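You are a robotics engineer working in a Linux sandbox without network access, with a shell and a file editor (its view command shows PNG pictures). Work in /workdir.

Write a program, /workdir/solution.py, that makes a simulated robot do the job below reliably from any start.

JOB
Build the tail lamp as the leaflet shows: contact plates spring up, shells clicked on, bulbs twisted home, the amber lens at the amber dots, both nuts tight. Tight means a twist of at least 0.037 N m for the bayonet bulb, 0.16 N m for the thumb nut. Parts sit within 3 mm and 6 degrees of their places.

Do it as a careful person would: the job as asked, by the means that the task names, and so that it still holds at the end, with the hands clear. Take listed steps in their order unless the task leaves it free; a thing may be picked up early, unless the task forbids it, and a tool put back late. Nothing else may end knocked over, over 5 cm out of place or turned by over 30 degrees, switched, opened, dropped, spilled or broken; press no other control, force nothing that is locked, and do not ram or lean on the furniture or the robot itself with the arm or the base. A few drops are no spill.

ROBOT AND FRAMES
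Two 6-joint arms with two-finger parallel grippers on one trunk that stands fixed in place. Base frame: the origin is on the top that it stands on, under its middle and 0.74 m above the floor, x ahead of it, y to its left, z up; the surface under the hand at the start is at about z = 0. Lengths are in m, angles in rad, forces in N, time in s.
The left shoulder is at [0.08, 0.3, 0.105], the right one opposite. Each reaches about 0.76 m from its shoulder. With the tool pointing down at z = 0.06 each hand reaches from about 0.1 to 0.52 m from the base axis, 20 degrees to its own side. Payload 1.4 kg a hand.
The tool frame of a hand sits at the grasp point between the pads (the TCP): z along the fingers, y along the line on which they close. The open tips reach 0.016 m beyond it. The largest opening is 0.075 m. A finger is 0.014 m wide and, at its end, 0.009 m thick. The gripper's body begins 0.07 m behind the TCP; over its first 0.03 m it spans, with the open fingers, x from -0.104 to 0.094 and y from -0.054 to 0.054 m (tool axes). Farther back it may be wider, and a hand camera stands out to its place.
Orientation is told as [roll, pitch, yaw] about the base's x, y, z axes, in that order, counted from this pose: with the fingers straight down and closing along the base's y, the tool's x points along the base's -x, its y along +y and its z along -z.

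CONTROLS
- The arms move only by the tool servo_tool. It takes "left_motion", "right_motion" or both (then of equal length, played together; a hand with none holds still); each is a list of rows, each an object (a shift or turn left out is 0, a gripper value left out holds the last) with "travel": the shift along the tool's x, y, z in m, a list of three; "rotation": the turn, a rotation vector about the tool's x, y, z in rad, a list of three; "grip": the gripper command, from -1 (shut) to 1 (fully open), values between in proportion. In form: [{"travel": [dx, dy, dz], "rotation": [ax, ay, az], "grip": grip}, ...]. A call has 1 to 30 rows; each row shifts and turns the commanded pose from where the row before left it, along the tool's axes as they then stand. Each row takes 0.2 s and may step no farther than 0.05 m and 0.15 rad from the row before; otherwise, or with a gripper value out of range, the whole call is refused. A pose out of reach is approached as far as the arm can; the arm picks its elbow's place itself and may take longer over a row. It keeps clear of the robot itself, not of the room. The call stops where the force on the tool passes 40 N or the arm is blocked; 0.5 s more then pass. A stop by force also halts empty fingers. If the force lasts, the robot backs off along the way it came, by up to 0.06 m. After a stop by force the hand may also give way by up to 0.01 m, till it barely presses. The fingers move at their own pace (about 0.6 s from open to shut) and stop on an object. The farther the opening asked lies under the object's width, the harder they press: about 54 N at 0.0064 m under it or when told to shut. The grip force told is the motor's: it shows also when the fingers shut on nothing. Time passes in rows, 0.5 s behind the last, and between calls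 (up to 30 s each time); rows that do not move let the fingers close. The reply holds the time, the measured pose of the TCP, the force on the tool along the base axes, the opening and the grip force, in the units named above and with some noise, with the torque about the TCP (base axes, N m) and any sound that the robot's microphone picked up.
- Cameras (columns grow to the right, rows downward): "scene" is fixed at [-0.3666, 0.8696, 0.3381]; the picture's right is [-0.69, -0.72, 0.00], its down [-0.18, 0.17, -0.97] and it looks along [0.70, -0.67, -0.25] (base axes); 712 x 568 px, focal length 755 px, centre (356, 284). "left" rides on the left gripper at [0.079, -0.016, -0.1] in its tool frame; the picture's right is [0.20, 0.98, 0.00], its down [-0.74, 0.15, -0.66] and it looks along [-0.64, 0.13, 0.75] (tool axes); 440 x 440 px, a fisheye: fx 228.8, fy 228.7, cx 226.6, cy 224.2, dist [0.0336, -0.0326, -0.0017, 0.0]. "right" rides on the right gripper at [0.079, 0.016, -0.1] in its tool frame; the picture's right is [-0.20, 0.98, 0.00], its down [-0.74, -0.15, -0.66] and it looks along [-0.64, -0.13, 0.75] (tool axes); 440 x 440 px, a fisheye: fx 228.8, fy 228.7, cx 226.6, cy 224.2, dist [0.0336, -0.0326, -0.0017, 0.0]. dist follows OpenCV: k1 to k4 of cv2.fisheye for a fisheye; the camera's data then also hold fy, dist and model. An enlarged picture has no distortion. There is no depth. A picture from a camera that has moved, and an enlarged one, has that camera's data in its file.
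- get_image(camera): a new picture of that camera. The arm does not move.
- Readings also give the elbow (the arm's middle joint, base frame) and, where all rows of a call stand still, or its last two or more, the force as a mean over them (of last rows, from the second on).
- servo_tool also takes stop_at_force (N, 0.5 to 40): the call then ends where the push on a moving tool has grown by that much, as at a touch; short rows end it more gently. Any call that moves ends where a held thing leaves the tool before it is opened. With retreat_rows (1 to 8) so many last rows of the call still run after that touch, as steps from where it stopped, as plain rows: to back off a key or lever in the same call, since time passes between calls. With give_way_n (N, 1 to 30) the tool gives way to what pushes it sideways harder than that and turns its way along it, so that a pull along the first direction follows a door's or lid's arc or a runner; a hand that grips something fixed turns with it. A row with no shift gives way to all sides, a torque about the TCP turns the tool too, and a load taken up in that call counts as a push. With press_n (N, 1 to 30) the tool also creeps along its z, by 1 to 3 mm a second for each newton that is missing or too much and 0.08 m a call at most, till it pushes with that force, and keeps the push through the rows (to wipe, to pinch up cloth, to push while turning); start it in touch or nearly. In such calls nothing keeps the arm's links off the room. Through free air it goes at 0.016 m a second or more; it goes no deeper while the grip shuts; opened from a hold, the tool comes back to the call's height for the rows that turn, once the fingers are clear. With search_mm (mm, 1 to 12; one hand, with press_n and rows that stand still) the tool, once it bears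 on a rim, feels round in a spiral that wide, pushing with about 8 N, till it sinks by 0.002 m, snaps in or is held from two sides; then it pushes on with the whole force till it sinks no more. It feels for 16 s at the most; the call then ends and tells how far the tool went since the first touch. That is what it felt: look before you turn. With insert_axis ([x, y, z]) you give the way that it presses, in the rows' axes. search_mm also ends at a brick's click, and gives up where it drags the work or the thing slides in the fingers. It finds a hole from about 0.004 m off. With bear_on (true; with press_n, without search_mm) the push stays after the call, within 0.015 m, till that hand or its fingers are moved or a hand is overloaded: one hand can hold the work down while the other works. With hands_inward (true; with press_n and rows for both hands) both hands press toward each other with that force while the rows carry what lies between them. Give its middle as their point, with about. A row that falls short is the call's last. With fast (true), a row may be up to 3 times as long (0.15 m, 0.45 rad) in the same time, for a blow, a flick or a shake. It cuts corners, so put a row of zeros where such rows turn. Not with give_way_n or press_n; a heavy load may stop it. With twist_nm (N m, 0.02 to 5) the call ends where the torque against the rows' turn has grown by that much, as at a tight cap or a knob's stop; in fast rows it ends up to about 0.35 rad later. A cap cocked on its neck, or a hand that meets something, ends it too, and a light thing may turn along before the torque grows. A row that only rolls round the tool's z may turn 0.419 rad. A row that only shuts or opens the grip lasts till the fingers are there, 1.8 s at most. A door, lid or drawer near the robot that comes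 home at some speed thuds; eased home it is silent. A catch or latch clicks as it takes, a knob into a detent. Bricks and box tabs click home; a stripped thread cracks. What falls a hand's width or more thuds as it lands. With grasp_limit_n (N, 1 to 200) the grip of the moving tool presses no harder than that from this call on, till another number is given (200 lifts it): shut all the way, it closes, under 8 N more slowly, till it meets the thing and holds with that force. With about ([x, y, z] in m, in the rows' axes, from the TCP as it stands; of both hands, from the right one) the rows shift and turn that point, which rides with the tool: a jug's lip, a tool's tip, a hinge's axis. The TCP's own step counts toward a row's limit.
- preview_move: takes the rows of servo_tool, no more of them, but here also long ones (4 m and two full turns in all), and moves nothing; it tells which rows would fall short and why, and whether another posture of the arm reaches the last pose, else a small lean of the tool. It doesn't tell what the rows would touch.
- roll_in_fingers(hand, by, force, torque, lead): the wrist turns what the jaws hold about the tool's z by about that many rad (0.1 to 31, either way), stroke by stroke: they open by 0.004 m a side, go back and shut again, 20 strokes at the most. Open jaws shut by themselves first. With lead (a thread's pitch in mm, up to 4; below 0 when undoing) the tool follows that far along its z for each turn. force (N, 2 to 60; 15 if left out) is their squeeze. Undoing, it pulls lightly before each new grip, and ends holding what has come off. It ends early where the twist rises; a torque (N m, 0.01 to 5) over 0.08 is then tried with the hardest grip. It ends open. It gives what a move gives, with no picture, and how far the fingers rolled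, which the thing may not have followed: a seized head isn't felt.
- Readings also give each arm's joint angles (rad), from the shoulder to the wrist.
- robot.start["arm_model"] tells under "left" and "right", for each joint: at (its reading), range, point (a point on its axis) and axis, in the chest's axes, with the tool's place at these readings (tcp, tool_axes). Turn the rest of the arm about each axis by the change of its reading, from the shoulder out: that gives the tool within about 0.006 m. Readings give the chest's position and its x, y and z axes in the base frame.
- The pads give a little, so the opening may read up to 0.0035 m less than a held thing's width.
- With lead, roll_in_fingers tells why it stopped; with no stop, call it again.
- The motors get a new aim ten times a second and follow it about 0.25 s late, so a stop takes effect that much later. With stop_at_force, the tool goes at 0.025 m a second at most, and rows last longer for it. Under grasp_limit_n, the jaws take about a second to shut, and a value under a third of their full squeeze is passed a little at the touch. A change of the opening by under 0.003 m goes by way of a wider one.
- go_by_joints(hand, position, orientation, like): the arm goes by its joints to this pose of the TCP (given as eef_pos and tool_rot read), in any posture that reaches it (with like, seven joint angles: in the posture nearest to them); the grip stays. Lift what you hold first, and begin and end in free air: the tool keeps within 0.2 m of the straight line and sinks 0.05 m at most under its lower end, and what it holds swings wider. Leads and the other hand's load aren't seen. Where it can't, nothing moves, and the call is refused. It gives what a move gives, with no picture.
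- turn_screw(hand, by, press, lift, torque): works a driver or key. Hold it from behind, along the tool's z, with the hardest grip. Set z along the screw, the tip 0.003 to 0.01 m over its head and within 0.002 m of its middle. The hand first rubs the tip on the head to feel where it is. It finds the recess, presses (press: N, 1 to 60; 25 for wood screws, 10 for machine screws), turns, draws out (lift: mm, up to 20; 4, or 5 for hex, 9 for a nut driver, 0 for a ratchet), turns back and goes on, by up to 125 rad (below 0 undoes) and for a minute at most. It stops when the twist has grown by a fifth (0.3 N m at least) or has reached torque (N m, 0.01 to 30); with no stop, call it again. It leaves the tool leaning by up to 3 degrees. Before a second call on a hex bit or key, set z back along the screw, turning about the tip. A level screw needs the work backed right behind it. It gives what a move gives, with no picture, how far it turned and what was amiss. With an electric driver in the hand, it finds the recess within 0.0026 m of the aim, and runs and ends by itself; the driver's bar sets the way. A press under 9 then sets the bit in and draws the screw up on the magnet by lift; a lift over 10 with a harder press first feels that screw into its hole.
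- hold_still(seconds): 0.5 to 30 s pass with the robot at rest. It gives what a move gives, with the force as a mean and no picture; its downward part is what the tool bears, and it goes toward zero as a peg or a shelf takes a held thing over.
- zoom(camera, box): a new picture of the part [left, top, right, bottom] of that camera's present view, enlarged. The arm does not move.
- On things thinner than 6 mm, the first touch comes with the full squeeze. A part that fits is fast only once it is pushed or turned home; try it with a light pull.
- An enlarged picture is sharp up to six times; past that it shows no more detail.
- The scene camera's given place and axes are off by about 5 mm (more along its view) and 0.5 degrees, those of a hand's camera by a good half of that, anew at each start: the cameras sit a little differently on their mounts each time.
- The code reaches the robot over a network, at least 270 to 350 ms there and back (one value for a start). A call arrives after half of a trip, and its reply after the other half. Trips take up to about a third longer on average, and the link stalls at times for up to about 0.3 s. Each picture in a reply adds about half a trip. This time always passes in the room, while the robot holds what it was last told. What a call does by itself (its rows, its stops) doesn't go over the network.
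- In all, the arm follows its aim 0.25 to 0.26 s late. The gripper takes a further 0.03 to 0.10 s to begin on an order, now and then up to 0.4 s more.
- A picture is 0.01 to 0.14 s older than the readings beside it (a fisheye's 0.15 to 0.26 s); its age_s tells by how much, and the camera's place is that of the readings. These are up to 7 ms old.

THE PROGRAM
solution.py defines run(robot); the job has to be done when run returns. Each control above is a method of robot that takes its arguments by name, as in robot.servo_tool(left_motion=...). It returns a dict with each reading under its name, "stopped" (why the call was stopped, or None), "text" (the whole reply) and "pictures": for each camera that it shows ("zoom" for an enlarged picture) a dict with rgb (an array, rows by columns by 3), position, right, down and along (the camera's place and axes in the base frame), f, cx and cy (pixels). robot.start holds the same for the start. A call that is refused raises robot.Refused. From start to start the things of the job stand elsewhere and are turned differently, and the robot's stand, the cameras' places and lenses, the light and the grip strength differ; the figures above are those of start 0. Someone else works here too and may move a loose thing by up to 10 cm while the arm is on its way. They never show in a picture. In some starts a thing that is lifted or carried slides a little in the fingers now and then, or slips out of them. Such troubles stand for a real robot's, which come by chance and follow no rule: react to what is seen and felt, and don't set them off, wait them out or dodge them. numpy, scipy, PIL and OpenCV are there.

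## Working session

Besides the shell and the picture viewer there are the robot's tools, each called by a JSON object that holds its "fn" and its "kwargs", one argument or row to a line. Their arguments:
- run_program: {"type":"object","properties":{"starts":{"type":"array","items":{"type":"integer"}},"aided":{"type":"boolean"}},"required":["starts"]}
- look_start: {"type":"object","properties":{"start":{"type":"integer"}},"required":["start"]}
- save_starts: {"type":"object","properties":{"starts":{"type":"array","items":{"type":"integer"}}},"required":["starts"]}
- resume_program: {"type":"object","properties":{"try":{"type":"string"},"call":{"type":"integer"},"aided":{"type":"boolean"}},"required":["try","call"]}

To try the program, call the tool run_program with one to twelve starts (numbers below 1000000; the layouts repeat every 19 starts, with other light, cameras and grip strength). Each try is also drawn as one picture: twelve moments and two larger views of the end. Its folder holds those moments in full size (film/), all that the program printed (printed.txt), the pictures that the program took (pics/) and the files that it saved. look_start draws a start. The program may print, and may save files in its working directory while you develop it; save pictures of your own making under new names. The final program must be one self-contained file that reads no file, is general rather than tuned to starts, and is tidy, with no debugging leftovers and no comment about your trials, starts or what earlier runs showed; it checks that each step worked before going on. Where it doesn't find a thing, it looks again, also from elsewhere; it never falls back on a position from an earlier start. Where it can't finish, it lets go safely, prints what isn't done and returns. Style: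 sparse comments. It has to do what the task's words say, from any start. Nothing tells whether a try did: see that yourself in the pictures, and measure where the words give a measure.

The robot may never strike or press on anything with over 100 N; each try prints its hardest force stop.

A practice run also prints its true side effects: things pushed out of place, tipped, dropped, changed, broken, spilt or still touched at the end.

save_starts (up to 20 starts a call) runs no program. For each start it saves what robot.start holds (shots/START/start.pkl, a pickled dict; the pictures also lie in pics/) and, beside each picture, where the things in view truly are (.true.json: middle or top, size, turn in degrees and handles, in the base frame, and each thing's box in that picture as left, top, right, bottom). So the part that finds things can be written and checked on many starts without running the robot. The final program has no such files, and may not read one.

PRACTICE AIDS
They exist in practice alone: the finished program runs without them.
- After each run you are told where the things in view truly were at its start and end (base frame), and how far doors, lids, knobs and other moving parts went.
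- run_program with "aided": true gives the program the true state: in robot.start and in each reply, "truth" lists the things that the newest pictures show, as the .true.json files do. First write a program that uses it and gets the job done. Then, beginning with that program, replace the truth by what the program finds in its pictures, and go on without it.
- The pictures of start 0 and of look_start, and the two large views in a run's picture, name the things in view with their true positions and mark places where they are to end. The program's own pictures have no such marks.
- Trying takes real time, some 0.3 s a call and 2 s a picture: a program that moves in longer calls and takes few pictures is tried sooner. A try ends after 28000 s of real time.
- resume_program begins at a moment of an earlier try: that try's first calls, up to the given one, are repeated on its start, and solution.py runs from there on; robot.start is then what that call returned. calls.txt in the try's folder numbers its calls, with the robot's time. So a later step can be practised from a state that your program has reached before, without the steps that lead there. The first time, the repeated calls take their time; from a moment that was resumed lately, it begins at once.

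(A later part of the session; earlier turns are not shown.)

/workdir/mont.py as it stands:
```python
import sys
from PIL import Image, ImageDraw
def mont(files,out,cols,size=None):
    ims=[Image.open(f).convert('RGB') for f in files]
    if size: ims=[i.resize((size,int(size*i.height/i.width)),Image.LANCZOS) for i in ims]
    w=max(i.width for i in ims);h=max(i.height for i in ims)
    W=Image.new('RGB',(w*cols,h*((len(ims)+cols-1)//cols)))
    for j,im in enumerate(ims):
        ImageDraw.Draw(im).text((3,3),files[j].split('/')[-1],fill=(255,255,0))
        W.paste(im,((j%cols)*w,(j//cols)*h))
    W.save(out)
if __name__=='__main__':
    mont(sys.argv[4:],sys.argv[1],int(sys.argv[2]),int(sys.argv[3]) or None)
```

View /tmp/a.png

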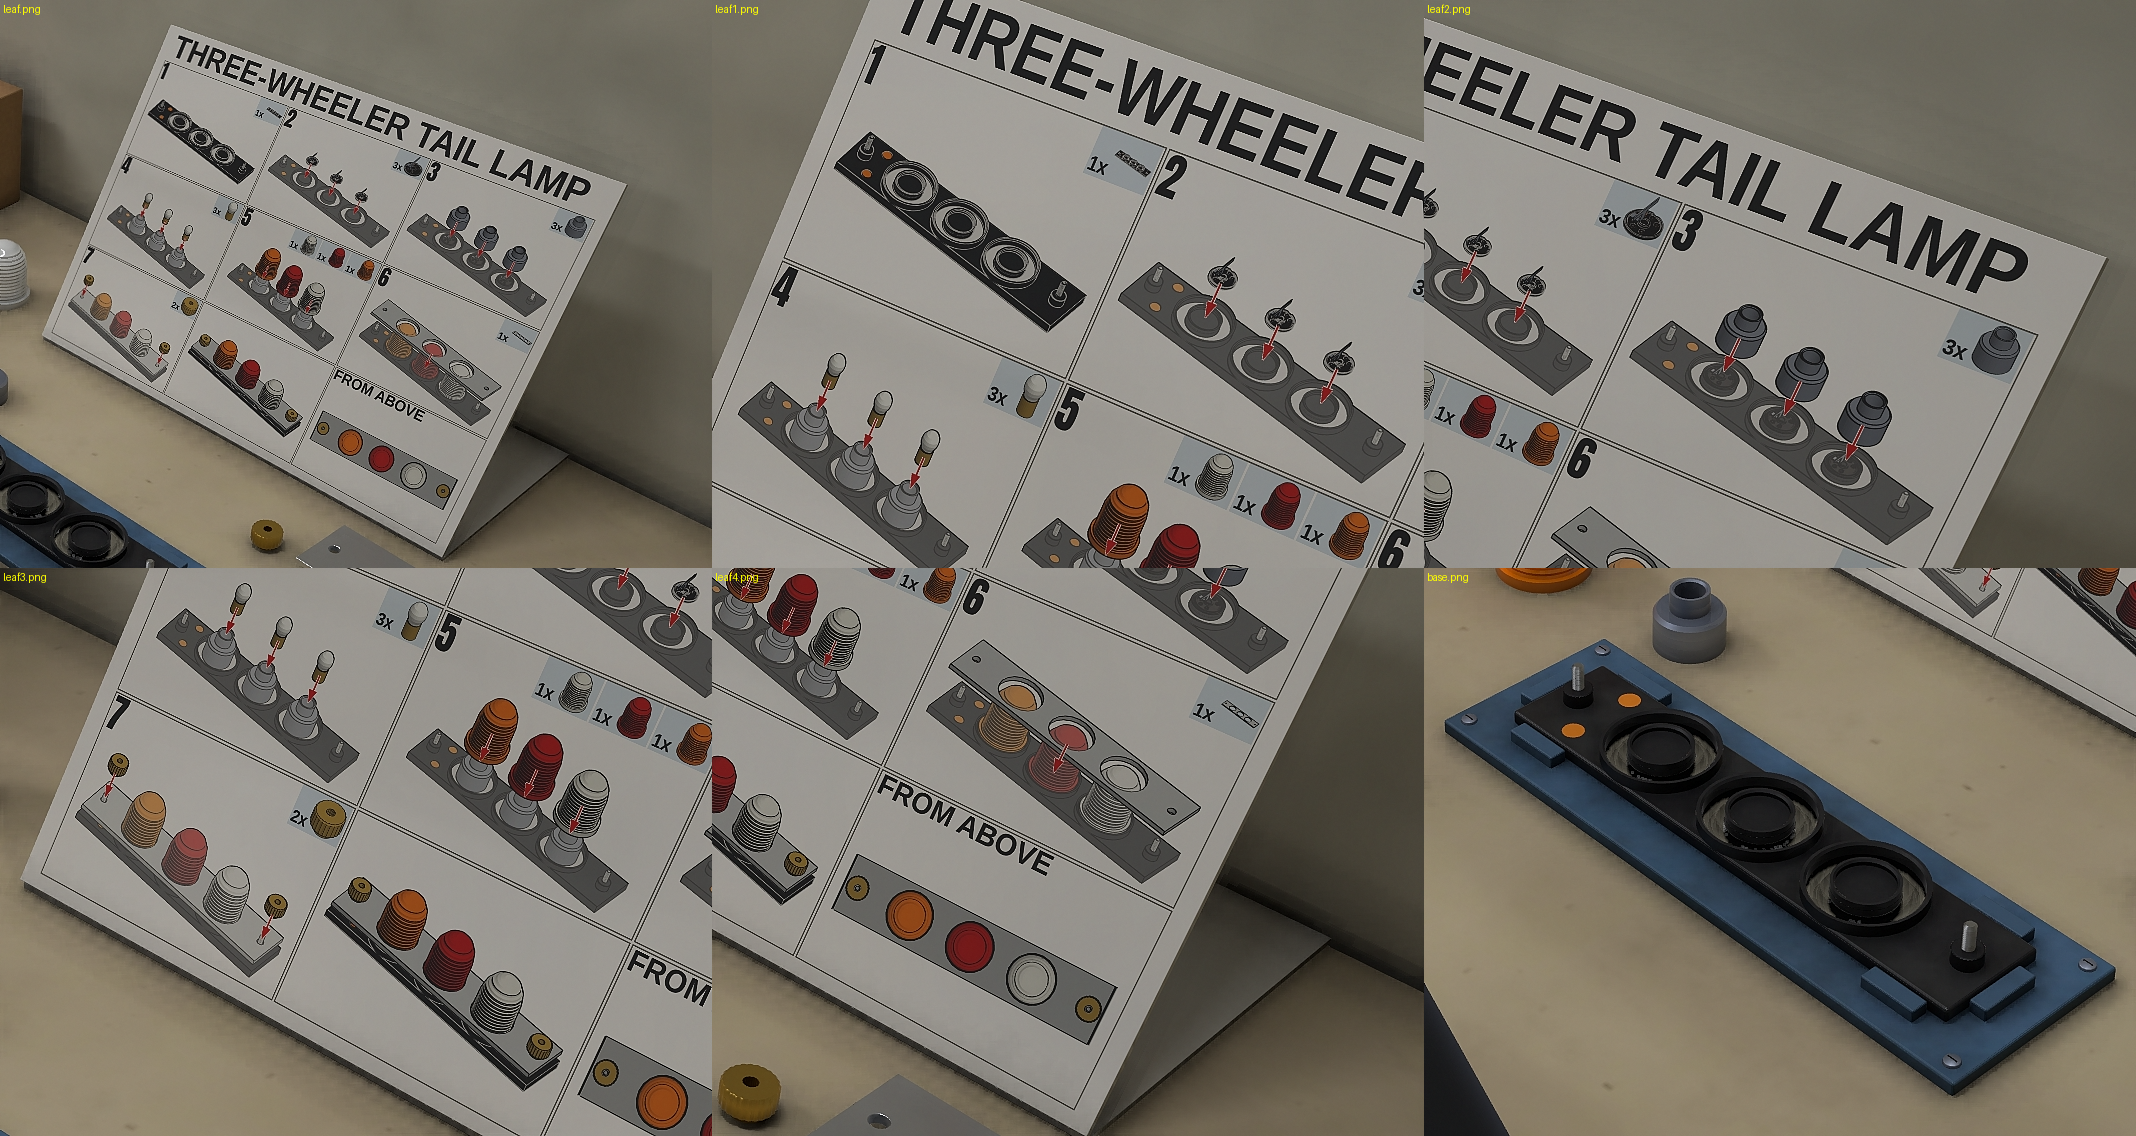

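```bash
mkdir -p /workdir/dev; cd /workdir/dev; cat > kin0.py <<'E'
import numpy as np
from scipy.spatial.transform import Rotation as Rot
R0=np.diag([-1.,1,-1])
def rv(v): return Rot.from_rotvec(v).as_matrix()
def lg(R): return Rot.from_matrix(R).as_rotvec()
def rpy(r): return Rot.from_euler('xyz',r).as_matrix()@R0
class Kin:
    J=[0,1,3,4,5,6]
    def __init__(s,m,chest):
        s.at=np.array(m['at'])[s.J]; s.rng=np.array(m['range'])[s.J]
        s.pt=np.array(m['point'])[s.J]+chest; ax=np.array(m['axis'])[s.J]; s.ax=ax/np.linalg.norm(ax,axis=1)[:,None]
        s.p=np.array(m['tcp'])+chest; s.R=Rot.from_matrix(np.array(m['tool_axes']).T).as_matrix()
    def fk(s,q,jac=False):
        R=np.eye(3);t=np.zeros(3);A=[];P=[]
        for i in range(6):
            A.append(R@s.ax[i]);P.append(R@s.pt[i]+t)
            r=rv(s.ax[i]*(q[i]-s.at[i])); t=t+R@(s.pt[i]-r@s.pt[i]); R=R@r
        p=R@s.p+t
        if jac:
            A=np.array(A);P=np.array(P)
            return R@s.R,p,np.vstack([np.cross(A,p-P).T,A.T])
        return R@s.R,p
    def ik(s,R,p,q=None,m=0.0):
        q=s.at.copy() if q is None else q.copy()
        for k in range(60):
            r,t,J=s.fk(q,True)
            e=np.r_[p-t,0.2*lg(R@r.T)];J[3:]*=0.2
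            if np.abs(e).max()<1e-4: return q
            d=J.T@np.linalg.solve(J@J.T+1e-5*np.eye(6),e)
            d*=min(1,0.4/np.abs(d).max())
            q=np.clip(q+d,s.rng[:,0]+m,s.rng[:,1]-m)
        return None
E
cat > t1.py <<'E'
from kin0 import *
import pickle
s=pickle.load(open('../shots/0/start.pkl','rb'))
K=Kin(s['arm_model']['left'],np.array(s['chest position']))
for z in [0.015,0.05,0.1,0.15,0.2]:
  o=[]
  for tilt in [-60,-45,-30,-15,0,10,20,30,45,60,75,90]:
    ok=[]
    q=None
    for r in np.arange(0.04,0.8,0.01):
        qq=K.ik(rpy([0,-np.radians(tilt),0]),np.array([0.06+r,0.3,z]),None,0.02)
        if qq is not None: ok.append(r)
    o.append('%d:%.2f-%.2f'%(tilt,min(ok),max(ok)) if ok else '%d:-'%tilt)
  print(z,' '.join(o))
E
python3 t1.py
cat > ../solution.py <<'E'
import numpy as np, pickle
from PIL import Image
def run(robot):
    def show(tag,r): print(tag,r['t'],r['left_eef_pos'],r['left_tool_rot'],r['left_wrist_force'],r['left_ft_torque'],r['left_grip_width'],r['stopped'],list(r['pictures']))
    show('s',robot.start)
    r=robot.servo_tool(left_motion=[{}]*1);show('0',r);print(r['text']);print(r.keys())
    r=robot.servo_tool(left_motion=[{'travel':[0,0,-0.02]}]*2);show('up40',r)
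    for i in range(3):
        r=robot.servo_tool(left_motion=[{'travel':[0,0,0]}]*2);show('0',r)
    for i in range(6):
        r=robot.servo_tool(left_motion=[{'travel':[0.001,0,0]}]);show('x-1',r)
    for i in range(6):
        r=robot.servo_tool(left_motion=[{'travel':[-0.001,0,0]}]);show('x+1',r)
    for i in range(6):
        r=robot.servo_tool(left_motion=[{'travel':[0,0.001,0]}]);show('y+1',r)
    for i in range(6):
        r=robot.servo_tool(left_motion=[{'travel':[0,-0.001,0]}]);show('y-1',r)
    for i in range(6):
        r=robot.servo_tool(left_motion=[{'travel':[0,0,0.001]}]);show('z-1',r)
    for i in range(6):
        r=robot.servo_tool(left_motion=[{'travel':[0,0,-0.001]}]);show('z+1',r)
    r=robot.hold_still(seconds=2);show('hold',r);print(r['text'])
    r=robot.preview_move(left_motion=[{'travel':[-0.3,0,0]}]);print(r['text'])
    r=robot.servo_tool(left_motion=[{'travel':[0.025,0,0]}]*4);show('x-100',r)
    r=robot.servo_tool(left_motion=[{'travel':[-0.025,0,0]}]*4);show('x+100',r)
    r=robot.servo_tool(left_motion=[{'grip':-1}]);show('shut',r)
    r=robot.get_image(camera='left');print(r['text'],r.keys())
E
```

```text
0.015 -60:0.04-0.14 -45:0.04-0.20 -30:0.04-0.29 -15:0.04-0.38 0:0.04-0.46 10:0.04-0.51 20:0.04-0.55 30:0.06-0.59 45:0.13-0.66 60:0.27-0.71 75:0.33-0.75 90:0.52-0.77
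0.05 -60:0.04-0.10 -45:0.04-0.16 -30:0.04-0.25 -15:0.04-0.35 0:0.04-0.44 10:0.04-0.49 20:0.04-0.54 30:0.04-0.58 45:0.12-0.65 60:0.18-0.71 75:0.32-0.75 90:0.47-0.77
0.1 -60:- -45:- -30:- -15:0.05-0.28 0:0.04-0.40 10:0.04-0.47 20:0.04-0.52 30:0.04-0.56 45:0.08-0.63 60:0.16-0.69 75:0.22-0.74 90:0.35-0.77
0.15 -60:- -45:- -30:- -15:- 0:0.12-0.33 10:0.09-0.42 20:0.07-0.48 30:0.06-0.53 45:0.04-0.61 60:0.11-0.68 75:0.19-0.73 90:0.24-0.76
0.2 -60:- -45:- -30:- -15:- 0:- 10:0.18-0.33 20:0.12-0.44 30:0.09-0.50 45:0.06-0.58 60:0.04-0.65 75:0.15-0.71 90:0.22-0.75
```

{"fn": "run_program", "kwargs": {
  "starts": [8]
}}

```text
start 8: the program ran to its end; ended at 53 s after 47 calls; force stops 0; side effects: none; picture: runs/003_start8/film.png
truly, at the start (base frame, m): bulb contact plate middle [0.253, 0.395, 0.008], turned 66.0 degrees; bulb contact plate middle [0.193, 0.299, 0.007], turned -34.0 degrees; bulb contact plate middle [0.28, 0.182, 0.007], turned 26.0 degrees; amber lens middle [0.437, 0.219, 0.031], turned 136.0 degrees; red lens middle [0.465, 0.417, 0.031], turned -100.0 degrees; white lens middle [0.44, 0.339, 0.031], turned 105.0 degrees; bezel middle [0.486, -0.251, 0.017], turned -88.0 degrees; socket shell middle [0.353, 0.353, 0.017], turned 82.0 degrees; bayonet bulb middle [0.223, -0.144, 0.019], turned -94.0 degrees; socket shell middle [0.216, 0.147, 0.017], turned 60.0 degrees; bayonet bulb middle [0.339, -0.217, 0.019], turned 16.0 degrees; socket shell middle [0.34, 0.252, 0.017], turned 49.0 degrees; bayonet bulb middle [0.222, -0.447, 0.019], turned -34.0 degrees; thumb nut middle [0.383, -0.331, 0.008], turned -19.0 degrees; thumb nut middle [0.378, -0.265, 0.008], turned -159.0 degrees; bezel rest middle [0.486, -0.251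, 0.007], turned -88.0 degrees
truly, at the end (base frame, m): bulb contact plate middle [0.253, 0.395, 0.008], turned 66.0 degrees; bulb contact plate middle [0.193, 0.299, 0.007], turned -34.0 degrees; bulb contact plate middle [0.28, 0.182, 0.007], turned 26.0 degrees; amber lens middle [0.437, 0.219, 0.031], turned 136.0 degrees; red lens middle [0.465, 0.417, 0.031], turned -100.0 degrees; white lens middle [0.44, 0.339, 0.031], turned 105.0 degrees; bezel middle [0.486, -0.251, 0.017], turned -88.0 degrees; socket shell middle [0.353, 0.353, 0.017], turned 82.0 degrees; bayonet bulb middle [0.223, -0.144, 0.019], turned -94.0 degrees; socket shell middle [0.216, 0.147, 0.017], turned 60.0 degrees; bayonet bulb middle [0.339, -0.217, 0.019], turned 16.0 degrees; socket shell middle [0.34, 0.252, 0.017], turned 49.0 degrees; bayonet bulb middle [0.222, -0.447, 0.019], turned -34.0 degrees; thumb nut middle [0.383, -0.331, 0.008], turned -19.0 degrees; thumb nut middle [0.378, -0.265, 0.008], turned -159.0 degrees; bezel rest middle [0.486, -0.251, 0.007], turned -88.0 degrees
0.011, -0.007, 0.005] [3.8, 0.8, 2.4] [-0.02, 0.04, -0.04] 0.075 None []
z-1 36.0 [0.3974, 0.2971, 0.153] [-0.01, -0.005, 0.005] [4.5, 1.3, 3.0] [0.0, 0.02, -0.01] 0.075 None []
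z-1 37.1 [0.3978, 0.297, 0.152] [-0.01, -0.005, 0.005] [2.4, 0.6, 2.0] [0.0, 0.03, 0.01] 0.075 None []
z-1 38.1 [0.3968, 0.2969, 0.1493] [-0.011, 0.0, 0.005] [8.0, 1.7, 3.0] [-0.03, 0.11, -0.03] 0.075 None []
z+1 39.2 [0.3978, 0.2968, 0.1494] [-0.01, -0.004, 0.005] [-2.4, 0.7, -3.0] [0.0, 0.02, -0.02] 0.075 None []
z+1 40.2 [0.3978, 0.2973, 0.1496] [-0.01, -0.005, 0.005] [1.6, -0.6, -0.7] [0.0, 0.02, -0.02] 0.075 None []
z+1 41.3 [0.3985, 0.2969, 0.1506] [-0.01, -0.009, 0.005] [-2.7, -0.1, -3.8] [-0.03, -0.06, -0.02] 0.075 None []
z+1 42.4 [0.3998, 0.2972, 0.1528] [-0.01, -0.015, 0.005] [-3.4, -0.3, -3.5] [0.02, -0.06, -0.03] 0.075 None []
z+1 43.4 [0.3999, 0.2972, 0.1539] [-0.01, -0.017, 0.005] [-4.1, -0.9, -3.8] [0.02, -0.08, -0.03] 0.075 None []
z+1 44.5 [0.3989, 0.2977, 0.1547] [-0.01, -0.014, 0.007] [-0.3, 0.4, -2.3] [0.01, -0.06, 0.0] 0.075 None []
hold 47.4 [0.3989, 0.2977, 0.1549] [-0.01, -0.014, 0.007] [0.3, -0.6, -1.8] [0.06, -0.02, 0.03] 0.075 None []
t: 47.4
left_eef_pos: [0.3989, 0.2977, 0.1549]
left_tool_rot: [-0.01, -0.014, 0.007]
left_wrist_force: [0.3, -0.6, -1.8]
left_mean force: [-0.05, -0.01, -1.98]
left_ft_torque: [0.06, -0.02, 0.03]
left_grip_width: 0.075
left_gripper_force: 0.1
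left_joint angles: [0.0, 0.44, 0.0, 1.164, 1.524, 1.56, 0.007]
left_elbow: [0.1935, 0.3011, 0.3454]
right_eef_pos: [0.3994, -0.2964, 0.1306]
right_tool_rot: [0.009, -0.007, -0.007]
right_wrist_force: [0.3, -0.6, 0.3]
right_mean force: [-0.22, 0.16, 0.05]
right_ft_torque: [-0.01, 0.0, 0.01]
right_grip_width: 0.075
right_gripper_force: 0.0
right_joint angles: [0.005, 0.435, 0.0, 1.271, 1.429, 1.562, 0.01]
right_elbow: [0.1934, -0.2985, 0.3493]
chest position: [0.0001, -0.0001, 0.105]
chest axes: [[1.0, 0.0, 0.0], [0.0, 1.0, 0.0], [0.0, 0.0, 1.0]]
left hand would fall short: row 1 (row 1: joint 4 at its end (1 is at the shoulder); short by 0.292 m and 0.0 rad; no clear posture reaches the last pose from here)
x-100 49.5 [0.298, 0.2975, 0.157] [-0.01, 0.003, 0.009] [3.5, -1.5, 2.4] [-0.01, 0.05, 0.01] 0.075 None []
x+100 51.1 [0.4027, 0.2971, 0.154] [-0.01, -0.031, 0.005] [-4.9, 1.1, -2.5] [0.01, -0.03, 0.0] 0.075 None []
shut 52.6 [0.4008, 0.2976, 0.1553] [-0.01, -0.019, 0.007] [-7.5, 0.1, -4.3] [0.01, -0.02, -0.01] 0.0001 None []
taken dict_keys(['stopped', 'text', 'taken', 'pictures'])
```

```bash
cd /workdir; cut -c1-150 runs/003_start8/printed.txt | grep -v '^right_\|^left_\|^chest' | head -42
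```

```text
s 0.0 [0.3999, 0.2965, 0.1365] [-0.011, -0.008, 0.009] [-1.1, 0.3, -1.0] [0.0, -0.03, -0.02] 0.075 None ['scene', 'right', 'left']
0 0.9 [0.3999, 0.2964, 0.1365] [-0.011, -0.008, 0.009] [-0.7, 0.5, -0.5] [0.02, 0.01, -0.02] 0.075 None []
t: 0.9
left joints allow a turn about the tool's z of: [2.094, -2.094]
dict_keys(['stopped', 'text', 't', 'left_eef_pos', 'left_tool_rot', 'left_wrist_force', 'left_mean force', 'left_ft_torque', 'left_grip_width', 'left_
up40 2.2 [0.401, 0.2962, 0.1562] [-0.011, -0.021, 0.009] [-7.3, -0.2, -3.7] [0.04, -0.05, -0.02] 0.075 None []
0 3.5 [0.4005, 0.2964, 0.1563] [-0.011, -0.017, 0.009] [-6.9, 0.0, -4.5] [0.03, -0.05, 0.05] 0.075 None []
0 4.7 [0.4006, 0.2964, 0.1564] [-0.011, -0.017, 0.009] [-6.3, -0.1, -2.7] [0.02, -0.04, 0.0] 0.075 None []
0 6.0 [0.4006, 0.2964, 0.1564] [-0.011, -0.017, 0.009] [-5.3, 0.3, -3.0] [0.0, -0.07, -0.01] 0.075 None []
x-1 7.0 [0.4005, 0.2966, 0.1565] [-0.011, -0.017, 0.009] [-0.8, 1.4, 0.5] [0.01, -0.04, -0.01] 0.075 None []
x-1 8.2 [0.3973, 0.2972, 0.1541] [-0.01, -0.007, 0.011] [7.2, -1.2, 3.3] [0.03, -0.02, 0.0] 0.075 None []
x-1 9.2 [0.3957, 0.297, 0.1546] [-0.011, -0.005, 0.01] [6.4, 0.4, 2.2] [-0.02, 0.01, 0.01] 0.075 None []
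x-1 10.3 [0.3938, 0.2973, 0.1548] [-0.011, -0.004, 0.012] [8.1, -0.9, 2.7] [0.03, 0.05, 0.01] 0.075 None []
x-1 11.4 [0.3925, 0.2972, 0.1549] [-0.011, -0.002, 0.011] [7.3, -0.4, 1.9] [0.02, 0.03, 0.01] 0.075 None []
x-1 12.4 [0.3924, 0.2972, 0.155] [-0.011, -0.002, 0.011] [7.9, 0.1, 3.1] [0.0, 0.07, 0.04] 0.075 None []
x+1 13.5 [0.3925, 0.2966, 0.1549] [-0.011, -0.002, 0.009] [6.0, -0.3, 0.5] [0.02, 0.04, -0.03] 0.075 None []
x+1 14.6 [0.3933, 0.2965, 0.1556] [-0.01, -0.005, 0.008] [-3.6, -0.6, -3.2] [-0.04, 0.05, 0.0] 0.075 None []
x+1 15.6 [0.3947, 0.2971, 0.1562] [-0.01, -0.009, 0.01] [-6.4, -0.1, -3.9] [-0.04, 0.05, -0.01] 0.075 None []
x+1 16.7 [0.3954, 0.2966, 0.1558] [-0.01, -0.009, 0.008] [-7.1, -0.7, -3.7] [0.0, 0.03, 0.06] 0.075 None []
x+1 17.9 [0.3972, 0.2964, 0.1562] [-0.01, -0.012, 0.009] [-7.9, -0.2, -3.8] [0.03, -0.01, -0.01] 0.075 None []
x+1 18.9 [0.3995, 0.2964, 0.1563] [-0.01, -0.017, 0.009] [-7.3, 0.4, -3.4] [-0.01, -0.05, -0.03] 0.075 None []
y+1 20.0 [0.399, 0.297, 0.156] [-0.01, -0.015, 0.011] [3.0, 0.1, 2.8] [-0.03, -0.04, -0.01] 0.075 None []
y+1 21.1 [0.3993, 0.2974, 0.1564] [-0.011, -0.016, 0.012] [-6.4, 0.0, -3.6] [0.01, -0.03, 0.04] 0.075 None []
y+1 22.1 [0.3996, 0.2988, 0.1564] [-0.011, -0.017, 0.016] [-6.7, -1.3, -2.8] [-0.01, -0.03, 0.05] 0.075 None []
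y+1 23.2 [0.4, 0.3008, 0.1568] [-0.011, -0.019, 0.017] [-0.4, -0.9, 1.4] [0.0, -0.01, 0.04] 0.075 None []
y+1 24.3 [0.3995, 0.3015, 0.1565] [-0.011, -0.018, 0.018] [1.7, -0.5, 2.1] [0.0, 0.0, 0.06] 0.075 None []
y+1 25.4 [0.3994, 0.3016, 0.1565] [-0.011, -0.018, 0.018] [2.4, -0.5, 1.2] [0.02, -0.03, 0.04] 0.075 None []
y-1 26.4 [0.3996, 0.3011, 0.1561] [-0.011, -0.016, 0.016] [-6.1, 0.3, -3.1] [-0.04, 0.0, 0.06] 0.075 None []
y-1 27.5 [0.3993, 0.3007, 0.1556] [-0.01, -0.014, 0.014] [2.1, -1.0, 1.6] [0.0, -0.01, 0.01] 0.075 None []
y-1 28.6 [0.3981, 0.3002, 0.1547] [-0.011, -0.009, 0.014] [4.9, 0.5, 3.7] [-0.01, 0.01, 0.03] 0.075 None []
y-1 29.7 [0.3979, 0.2993, 0.1549] [-0.01, -0.009, 0.01] [-1.6, 1.3, -2.5] [0.01, 0.01, -0.01] 0.075 None []
y-1 30.7 [0.398, 0.2987, 0.1547] [-0.01, -0.011, 0.01] [-3.2, -0.5, -3.4] [0.01, -0.03, 0.02] 0.075 None []
y-1 31.8 [0.3986, 0.2981, 0.1552] [-0.011, -0.012, 0.007] [-4.6, 1.3, -2.9] [-0.01, -0.04, -0.02] 0.075 None []
z-1 32.8 [0.3988, 0.2979, 0.1554] [-0.011, -0.012, 0.007] [-4.7, 1.6, -3.2] [0.01, -0.01, -0.02] 0.075 None []
z-1 33.9 [0.3979, 0.2972, 0.1545] [-0.011, -0.009, 0.005] [4.1, 0.6, 3.0] [0.01, 0.0, -0.05] 0.075 None []
z-1 35.0 [0.3978, 0.2971, 0.1542] [-0.011, -0.007, 0.005] [3.8, 0.8, 2.4] [-0.02, 0.04, -0.04] 0.075 None []
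z-1 36.0 [0.3974, 0.2971, 0.153] [-0.01, -0.005, 0.005] [4.5, 1.3, 3.0] [0.0, 0.02, -0.01] 0.075 None []
z-1 37.1 [0.3978, 0.297, 0.152] [-0.01, -0.005, 0.005] [2.4, 0.6, 2.0] [0.0, 0.03, 0.01] 0.075 None []
z-1 38.1 [0.3968, 0.2969, 0.1493] [-0.011, 0.0, 0.005] [8.0, 1.7, 3.0] [-0.03, 0.11, -0.03] 0.075 None []
z+1 39.2 [0.3978, 0.2968, 0.1494] [-0.01, -0.004, 0.005] [-2.4, 0.7, -3.0] [0.0, 0.02, -0.02] 0.075 None []
z+1 40.2 [0.3978, 0.2973, 0.1496] [-0.01, -0.005, 0.005] [1.6, -0.6, -0.7] [0.0, 0.02, -0.02] 0.075 None []
z+1 41.3 [0.3985, 0.2969, 0.1506] [-0.01, -0.009, 0.005] [-2.7, -0.1, -3.8] [-0.03, -0.06, -0.02] 0.075 None []
```

```bash
cd /workdir; df -h . /tmp | cat; python3 - <<'E'
import json,glob
S={}
for f in glob.glob('shots/*/pics/*.true.json'):
    for t in json.load(open(f))['things']:
        S.setdefault(t['name'],t)
for n,t in S.items(): print(t)
E
cat > dev/lib0.py <<'E'
import numpy as np, pickle, cv2
from PIL import Image
from scipy.spatial.transform import Rotation as Rot
R0=np.diag([-1.,1,-1])
def rv(v): return Rot.from_rotvec(v).as_matrix()
def lg(R): return Rot.from_matrix(R).as_rotvec()
def rpy(r): return Rot.from_euler('xyz',r).as_matrix()@R0
BASE={'left':np.array([.06,.3,0]),'right':np.array([.06,-.3,0])}
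def ori(yaw,tilt): return rpy([0,-np.radians(tilt),np.radians(yaw)])
def az(h,p): d=np.array(p)-BASE[h]; return np.degrees(np.arctan2(d[1],d[0]))
def project(pic,P):
    P=np.atleast_2d(P)-pic['position']
    x,y,z=P@pic['right'],P@pic['down'],P@pic['along']
    if pic.get('model')=='fisheye':
        r=np.hypot(x,y)+1e-12;t=np.arctan2(r,z);k=pic['dist']
        d=t*(1+k[0]*t**2+k[1]*t**4+k[2]*t**6+k[3]*t**8)/r
        return np.c_[pic['f']*x*d+pic['cx'],pic['fy']*y*d+pic['cy']]
    return np.c_[pic['f']*x/z+pic['cx'],pic['f']*y/z+pic['cy']]
class X:
    def __init__(s,robot):
        s.r=robot;s.st=dict(robot.start);s.log=open('log.txt','w');s.pics={};s.cam=dict(robot.start['pictures']);s.rel={}
        for h in BASE:
            if h in s.cam: s.setrel(h,s.cam[h])
    def setrel(s,h,c):
        R,p=s.pose(h);C=np.c_[c['right'],c['down'],c['along']]
        s.rel[h]=(R.T@C,R.T@(c['position']-p));s.cam[h]=c
    def P(s,*a): print(*a,file=s.log,flush=True)
    def pose(s,h): return rpy(s.st[h+'_tool_rot']),np.array(s.st[h+'_eef_pos'])
    def call(s,name,tag='',**k):
        r=getattr(s.r,name)(**k);s.st.update({a:b for a,b in r.items() if a!='pictures'})
        h=k.get('hand') or ('left' if 'left_motion' in k else 'right')
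        extra=[l for l in r['text'].split('\n') if not l.startswith(('left_','right_','t:','chest','left joints','right joints'))]
        s.P(tag or name,r.get('t'),h,*[s.st[h+x] for x in ('_eef_pos','_tool_rot','_wrist_force','_ft_torque','_grip_width')],extra or '')
        return r
    def rows(s,h,R,p,v=0.04,w=0.14):
        Rm,pm=s.pose(h);a=lg(Rm.T@R);d=np.array(p)-pm
        n=int(max(1,np.ceil(np.linalg.norm(d)/v),np.ceil(np.linalg.norm(a)/w)))
        return [{'travel':((Rm@rv(a*i/n)).T@d/n).tolist(),'rotation':(a/n).tolist()} for i in range(n)]
    def go(s,h,R,p,v=0.04,w=0.14,tag='go',**k):
        return s.call('servo_tool',tag,**{h+'_motion':s.rows(h,R,p,v,w)[:30]},**k)
    def grip(s,h,g,**k): return s.call('servo_tool','grip',**{h+'_motion':[{'grip':g}]},**k)
    def keep(s,name,p):
        Image.fromarray(p['rgb']).save(name+'.png')
        s.pics[name]=dict({k:v for k,v in p.items() if k!='rgb'},st={k:v for k,v in s.st.items() if k not in('pictures','text')})
        pickle.dump(s.pics,open('meta.pkl','wb'));return p
    def img(s,h,name):
        r=s.r.get_image(camera=h)
        if 'truth' in r: s.st['truth']=r['truth']
        p=r['pictures'][h]
        if h in BASE: s.setrel(h,p)
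        return s.keep(name,p)
    def now(s,h):
        if h=='scene': return s.cam[h]
        R,p=s.pose(h);C=R@s.rel[h][0]
        return dict(s.cam[h],position=p+R@s.rel[h][1],right=C[:,0],down=C[:,1],along=C[:,2])
    def zoom(s,h,P,rad,name):
        c=s.now(h);u=project(c,P)[0];r=rad/np.linalg.norm(P-c['position'])*c['f']
        H,W=c['rgb'].shape[:2]
        b=[int(max(0,u[0]-r)),int(max(0,u[1]-r)),int(min(W,u[0]+r)),int(min(H,u[1]+r))]
        try: r=s.r.zoom(camera=h,box=b)
        except s.r.Refused as e: s.P('refused',name,b,e);return
        if 'truth' in r: s.st['truth']=r['truth']
        return s.keep(name,r['pictures']['zoom'])
E
cat > dev/e1.py <<'E'
def run(robot):
    x=X(robot)
    def look(h,P,name,tilt=0,up=0.03,back=0.0,rad=0.03,yaw=0):
        P=np.array(P);R=ori(az(h,P)+yaw,tilt)
        Rm,pm=x.pose(h)
        x.go(h,Rm,[pm[0],pm[1],0.115])
        p=P+[0,0,up]+back*ori(az(h,P)+yaw,0)[:,0]
        x.go(h,R,[p[0],p[1],0.115]);x.go(h,R,p)
        x.img(h,name+'_full');x.zoom(h,P,rad,name)
    look('left',[.253,.395,.008],'plate_inv_a',0,0.04,0.0)
    look('left',[.253,.395,.008],'plate_inv_b',0,0.04,-0.06)
    look('left',[.193,.299,.007],'plate_a',0,0.04,0.0)
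    look('left',[.193,.299,.007],'plate_b',0,0.04,-0.07)
    look('left',[.28,.182,.007],'plate_c',30,0.03,0.0)
    look('left',[.34,.252,.017],'shell_a',0,0.05,0.0,0.04)
    look('left',[.34,.252,.017],'shell_b',0,0.05,-0.06,0.04)
    look('left',[.36,.066,.02],'seat_a',10,0.04,0.0,0.04)
    look('left',[.36,.066,.02],'seat_b',0,0.04,-0.04,0.04)
    look('right',[.339,-.217,.019],'bulb_a',0,0.05,0.0,0.03)
    look('right',[.223,-.144,.019],'bulb_b',30,0.045,0.0,0.03)
    look('right',[.378,-.265,.008],'nut_a',10,0.04,0.0,0.03)
    look('right',[.47,-.2,.017],'bezel_a',20,0.05,0.0,0.08)
    look('right',[.36,-.12,.03],'stud_a',10,0.05,0.0,0.04)
E
cat dev/lib0.py dev/e1.py > solution.py
```

```text
Filesystem      Size  Used Avail Use% Mounted on
/dev/vda        252G  1.5G   80G   2% /
/dev/vda        252G  1.5G   80G   2% /
{'name': 'bulb contact plate', 'centre': [0.2, 0.523, 0.007], 'size': [0.027, 0.028, 0.014], 'yaw': -173.0, 'tilt': 0, 'foot_top_z': [0.0, 0.014], 'box': [224, 205, 236, 220]}
{'name': 'amber lens', 'centre': [0.357, 0.307, 0.031], 'size': [0.052, 0.052, 0.061], 'yaw': -72.0, 'tilt': 0, 'foot_top_z': [0.0, 0.061], 'box': [356, 208, 384, 246]}
{'name': 'red lens', 'centre': [0.37, 0.517, 0.031], 'size': [0.052, 0.052, 0.061], 'yaw': 145.0, 'tilt': 0, 'foot_top_z': [0.0, 0.061], 'box': [292, 152, 316, 186]}
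{'name': 'white lens', 'centre': [0.416, 0.413, 0.031], 'size': [0.052, 0.052, 0.061], 'yaw': -25.0, 'tilt': 0, 'foot_top_z': [0.0, 0.061], 'box': [342, 166, 368, 202]}
{'name': 'bezel', 'centre': [0.39, -0.119, 0.017], 'size': [0.276, 0.058, 0.005], 'yaw': -90.0, 'tilt': 0, 'foot_top_z': [0.014, 0.019], 'box': [495, 301, 656, 432]}
{'name': 'socket shell', 'centre': [0.256, 0.533, 0.017], 'size': [0.038, 0.038, 0.033], 'yaw': 166.0, 'tilt': 0, 'foot_top_z': [0.0, 0.033]}
{'name': 'bayonet bulb', 'centre': [0.171, -0.016, 0.019], 'size': [0.019, 0.019, 0.037], 'yaw': -160.0, 'tilt': 0, 'foot_top_z': [0.0, 0.037], 'box': [424, 394, 437, 414]}
{'name': 'thumb nut', 'centre': [0.25, -0.077, 0.008], 'size': [0.024, 0.024, 0.015], 'yaw': -94.0, 'tilt': 0, 'foot_top_z': [0.0, 0.015], 'box': [488, 394, 505, 411]}
{'name': 'taped shell carton', 'centre': [0.555, -0.37, 0.043], 'size': [0.18, 0.12, 0.085], 'yaw': -95.0, 'tilt': 0, 'foot_top_z': [0.0, 0.085]}
{'name': 'bezel rest', 'centre': [0.486, -0.251, 0.007], 'size': [0.22, 0.068, 0.014], 'yaw': -88.0, 'tilt': 0, 'foot_top_z': [0.0, 0.014], 'box': [478, 221, 598, 280]}
{'name': 'plate board', 'centre': [0.21, 0.44, 0.009], 'size': [0.144, 0.04, 0.018], 'yaw': -90.0, 'tilt': 0, 'foot_top_z': [0.0, 0.018], 'box': [173, 196, 237, 257]}
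{'name': 'bulb block', 'centre': [0.26, -0.375, 0.009], 'size': [0.136, 0.036, 0.017], 'yaw': -90.0, 'tilt': 0, 'foot_top_z': [0.0, 0.017], 'box': [464, 332, 521, 363]}
{'name': 'tail lamp back', 'centre': [0.36, -0.3, 0.022], 'size': [0.28, 0.058, 0.029], 'yaw': -90.0, 'tilt': 0, 'foot_top_z': [0.008, 0.037], 'box': [313, 243, 458, 273]}
{'name': 'taped lens carton', 'centre': [0.645, 0.3, 0.065], 'size': [0.24, 0.15, 0.13], 'yaw': -87.0, 'tilt': 0, 'foot_top_z': [0.0, 0.13], 'box': [0, 288, 78, 457]}
```

{"fn": "run_program", "kwargs": {
  "starts": [8]
}}

```text
start 8: the program ran to its end; ended at 79 s after 70 calls; force stops 0; side effects: none; picture: runs/004_start8/film.png
truly, at the start (base frame, m): bulb contact plate middle [0.253, 0.395, 0.008], turned 66.0 degrees; bulb contact plate middle [0.193, 0.299, 0.007], turned -34.0 degrees; bulb contact plate middle [0.28, 0.182, 0.007], turned 26.0 degrees; amber lens middle [0.437, 0.219, 0.031], turned 136.0 degrees; red lens middle [0.465, 0.417, 0.031], turned -100.0 degrees; white lens middle [0.44, 0.339, 0.031], turned 105.0 degrees; bezel middle [0.486, -0.251, 0.017], turned -88.0 degrees; socket shell middle [0.353, 0.353, 0.017], turned 82.0 degrees; bayonet bulb middle [0.223, -0.144, 0.019], turned -94.0 degrees; socket shell middle [0.216, 0.147, 0.017], turned 60.0 degrees; bayonet bulb middle [0.339, -0.217, 0.019], turned 16.0 degrees; socket shell middle [0.34, 0.252, 0.017], turned 49.0 degrees; bayonet bulb middle [0.222, -0.447, 0.019], turned -34.0 degrees; thumb nut middle [0.383, -0.331, 0.008], turned -19.0 degrees; thumb nut middle [0.378, -0.265, 0.008], turned -159.0 degrees; bezel rest middle [0.486, -0.251, 0.007], turned -88.0 degrees
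truly, at the end (base frame, m): bulb contact plate middle [0.253, 0.395, 0.008], turned 66.0 degrees; bulb contact plate middle [0.28, 0.182, 0.007], turned 26.0 degrees; amber lens middle [0.437, 0.219, 0.031], turned 136.0 degrees; red lens middle [0.465, 0.417, 0.031], turned -100.0 degrees; white lens middle [0.44, 0.339, 0.031], turned 105.0 degrees; bezel middle [0.486, -0.251, 0.017], turned -88.0 degrees; socket shell middle [0.353, 0.353, 0.017], turned 82.0 degrees; bayonet bulb middle [0.223, -0.144, 0.019], turned -94.0 degrees; socket shell middle [0.216, 0.147, 0.017], turned 60.0 degrees; bayonet bulb middle [0.339, -0.217, 0.019], turned 16.0 degrees; socket shell middle [0.34, 0.252, 0.017], turned 49.0 degrees; bayonet bulb middle [0.222, -0.447, 0.019], turned -34.0 degrees; thumb nut middle [0.383, -0.331, 0.008], turned -19.0 degrees; thumb nut middle [0.378, -0.265, 0.008], turned -159.0 degrees; tail lamp back middle [0.36, 0.0, 0.022], turned -90.0 degrees; bulb block middle [0.26, -0.275, 0.009], turned -90.0 degrees
```

```bash
cd /workdir/runs/004_start8; python3 ../../mont.py /tmp/a.png 5 400 plate_inv_a.png plate_inv_b.png plate_a.png plate_b.png plate_c.png shell_a.png shell_b.png seat_a.png seat_b.png bulb_a.png bulb_b.png nut_a.png bezel_a.png stud_a.png seat_a_full.png; grep -v "^go" log.txt | cut -c1-200; grep "\['" log.txt | head
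```

```text
go 47.8 left [0.3853, 0.0437, 0.1157] [-0.003, -0.064, -0.667] [-6.7, 5.4, -2.4] [-0.07, 0.0, -0.06] 0.075 ['left hand out of reach, approached as far as the arm can: row 2 (row 2: joint 4 at its end (1 is at the shoulder); short by 0.009 m and 0.052 rad)']
```

View /tmp/a.png

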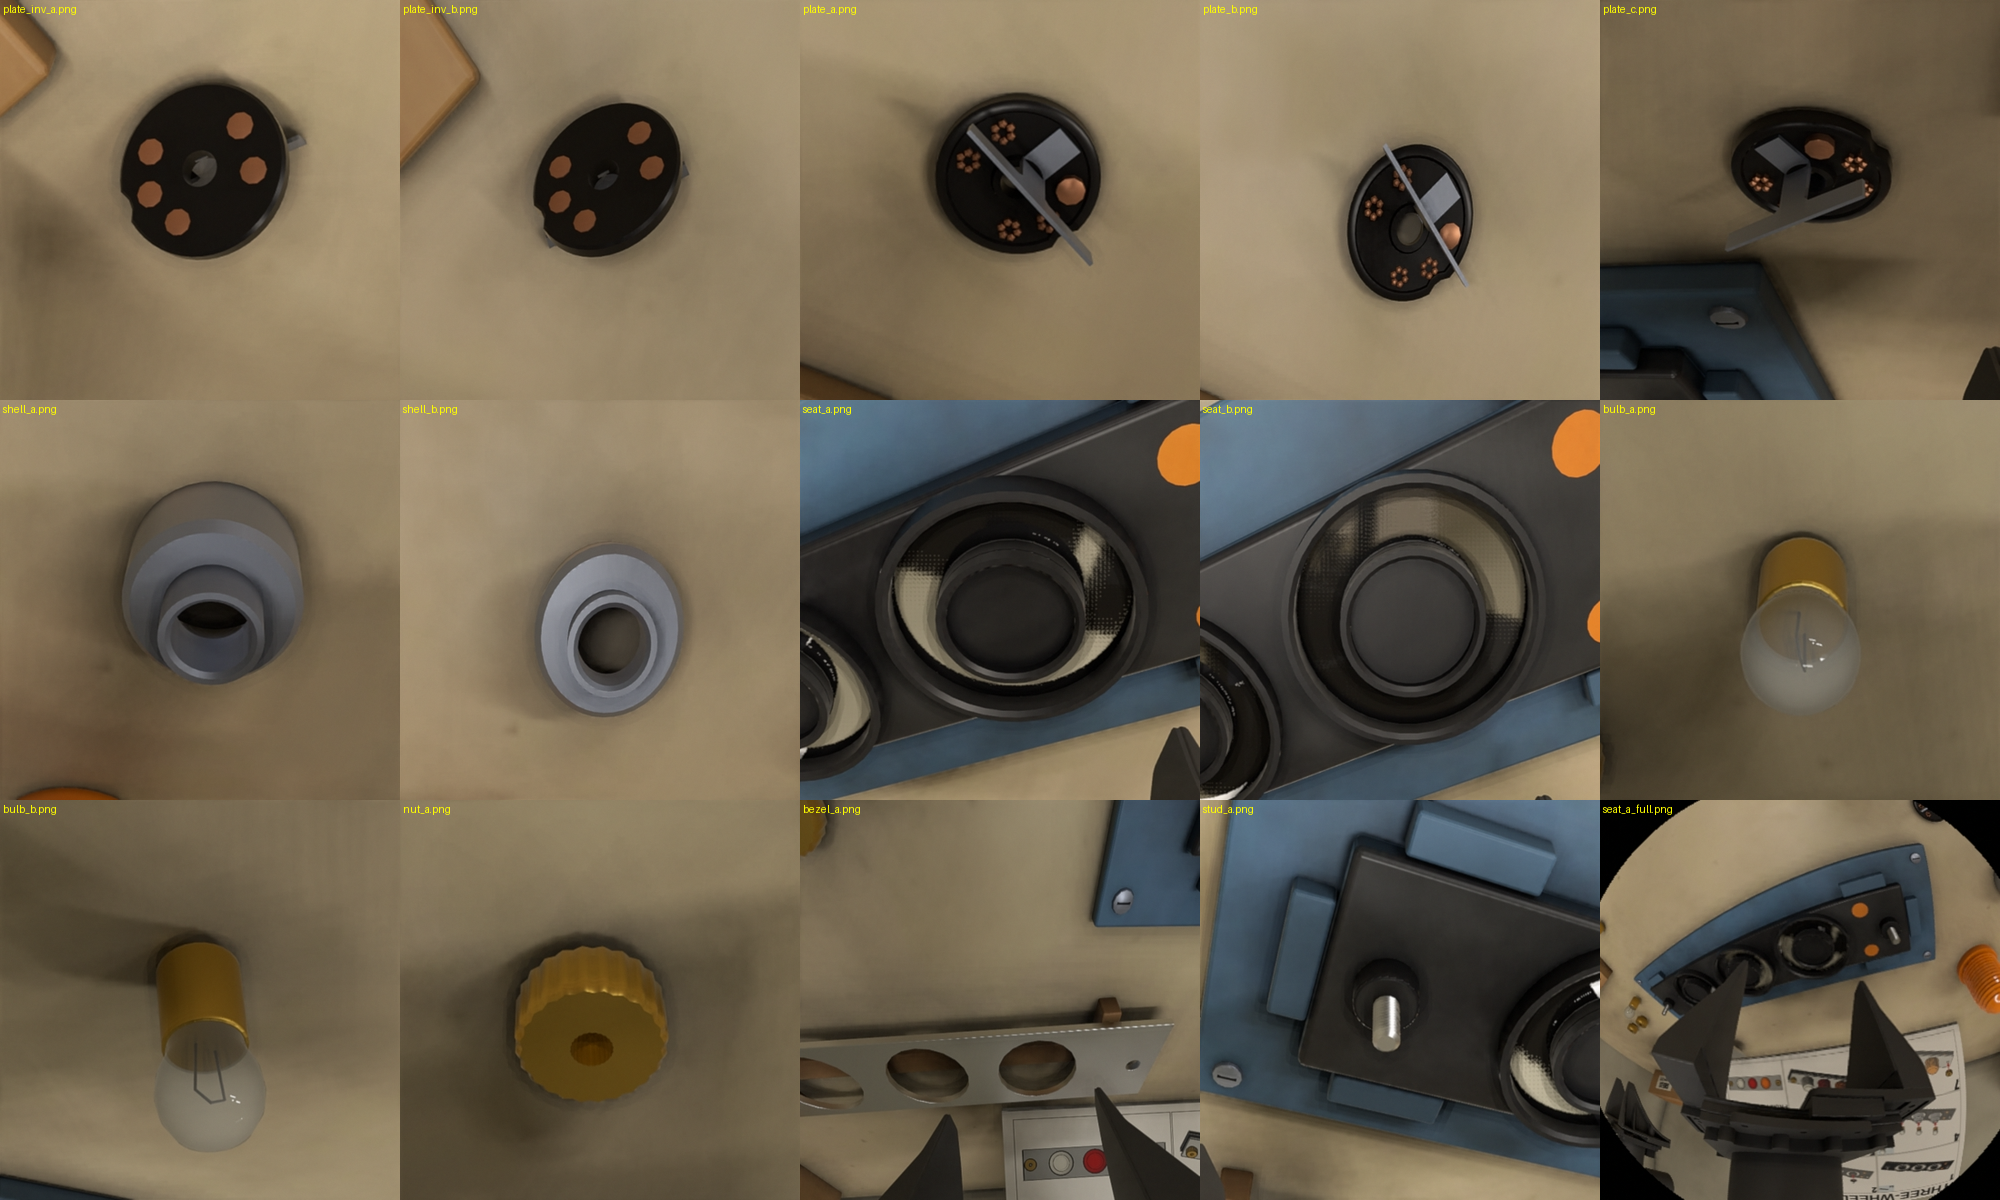

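```bash
cd /workdir/runs/004_start8; python3 - <<'E'
from PIL import Image
import numpy as np
W=Image.new('RGB',(1800,1200))
for j,(n,c) in enumerate([('plate_inv_a',(230,190)),('plate_inv_b',(230,195)),('plate_a',(240,195)),('plate_b',(230,245)),('plate_c',(230,190))]):
    im=Image.open(n+'.png').crop((c[0]-120,c[1]-120,c[0]+120,c[1]+120)).resize((600,600),Image.BICUBIC)
    a=(np.array(im)/255.)**0.55*255
    W.paste(Image.fromarray(a.astype('uint8')),((j%3)*600,(j//3)*600))
im=Image.open('seat_a.png').resize((600,600),Image.BICUBIC);a=(np.array(im)/255.)**0.55*255
W.paste(Image.fromarray(a.astype('uint8')),(1200,600))
W.save('/tmp/a.png')
E
cut -c1-170 log.txt | sed -n 1,12p
```

```text
go 1.0 left [0.3954, 0.2964, 0.116] [-0.011, 0.014, 0.009] [7.2, 0.2, 0.9] [0.04, 0.05, -0.01] 0.075 
go 2.8 left [0.255, 0.3917, 0.1125] [-0.002, -0.01, 0.466] [3.8, 1.6, 1.2] [-0.02, 0.05, 0.03] 0.075 
go 4.1 left [0.2511, 0.3942, 0.0513] [-0.002, 0.014, 0.455] [0.8, -0.9, 1.5] [0.03, 0.07, 0.1] 0.075 
go 6.9 left [0.2595, 0.3986, 0.1077] [-0.002, -0.037, 0.454] [0.6, -0.5, -2.2] [0.03, -0.08, 0.03] 0.075 
go 8.1 left [0.3046, 0.4214, 0.1126] [-0.003, 0.005, 0.452] [-2.2, -1.1, -1.6] [0.05, 0.01, -0.01] 0.075 
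go 9.4 left [0.2967, 0.4175, 0.0526] [-0.003, 0.047, 0.452] [0.3, 0.5, 1.0] [-0.04, 0.08, -0.01] 0.075 
go 12.2 left [0.306, 0.4249, 0.1099] [-0.001, -0.005, 0.461] [0.7, 0.0, -1.9] [0.04, -0.09, 0.04] 0.075 
go 14.0 left [0.1935, 0.2954, 0.1251] [-0.01, 0.009, -0.023] [1.3, 0.5, 1.7] [0.07, -0.09, -0.05] 0.075 
go 15.3 left [0.1837, 0.296, 0.0771] [-0.009, 0.031, -0.007] [2.1, 0.6, 1.3] [-0.03, 0.04, -0.04] 0.075 ["left hand out of reach, approached as far as the arm can: row 2 
go 17.8 left [0.1931, 0.2964, 0.1109] [-0.009, -0.008, -0.004] [-0.6, -0.9, -1.8] [-0.06, -0.08, 0.01] 0.075 
go 19.1 left [0.2546, 0.2958, 0.1156] [-0.005, 0.028, -0.01] [-1.9, 1.1, -2.2] [-0.07, 0.11, -0.04] 0.075 
go 20.5 left [0.2627, 0.2974, 0.0478] [-0.002, 0.008, -0.005] [1.6, 0.2, 1.9] [-0.05, 0.06, 0.0] 0.075 
```

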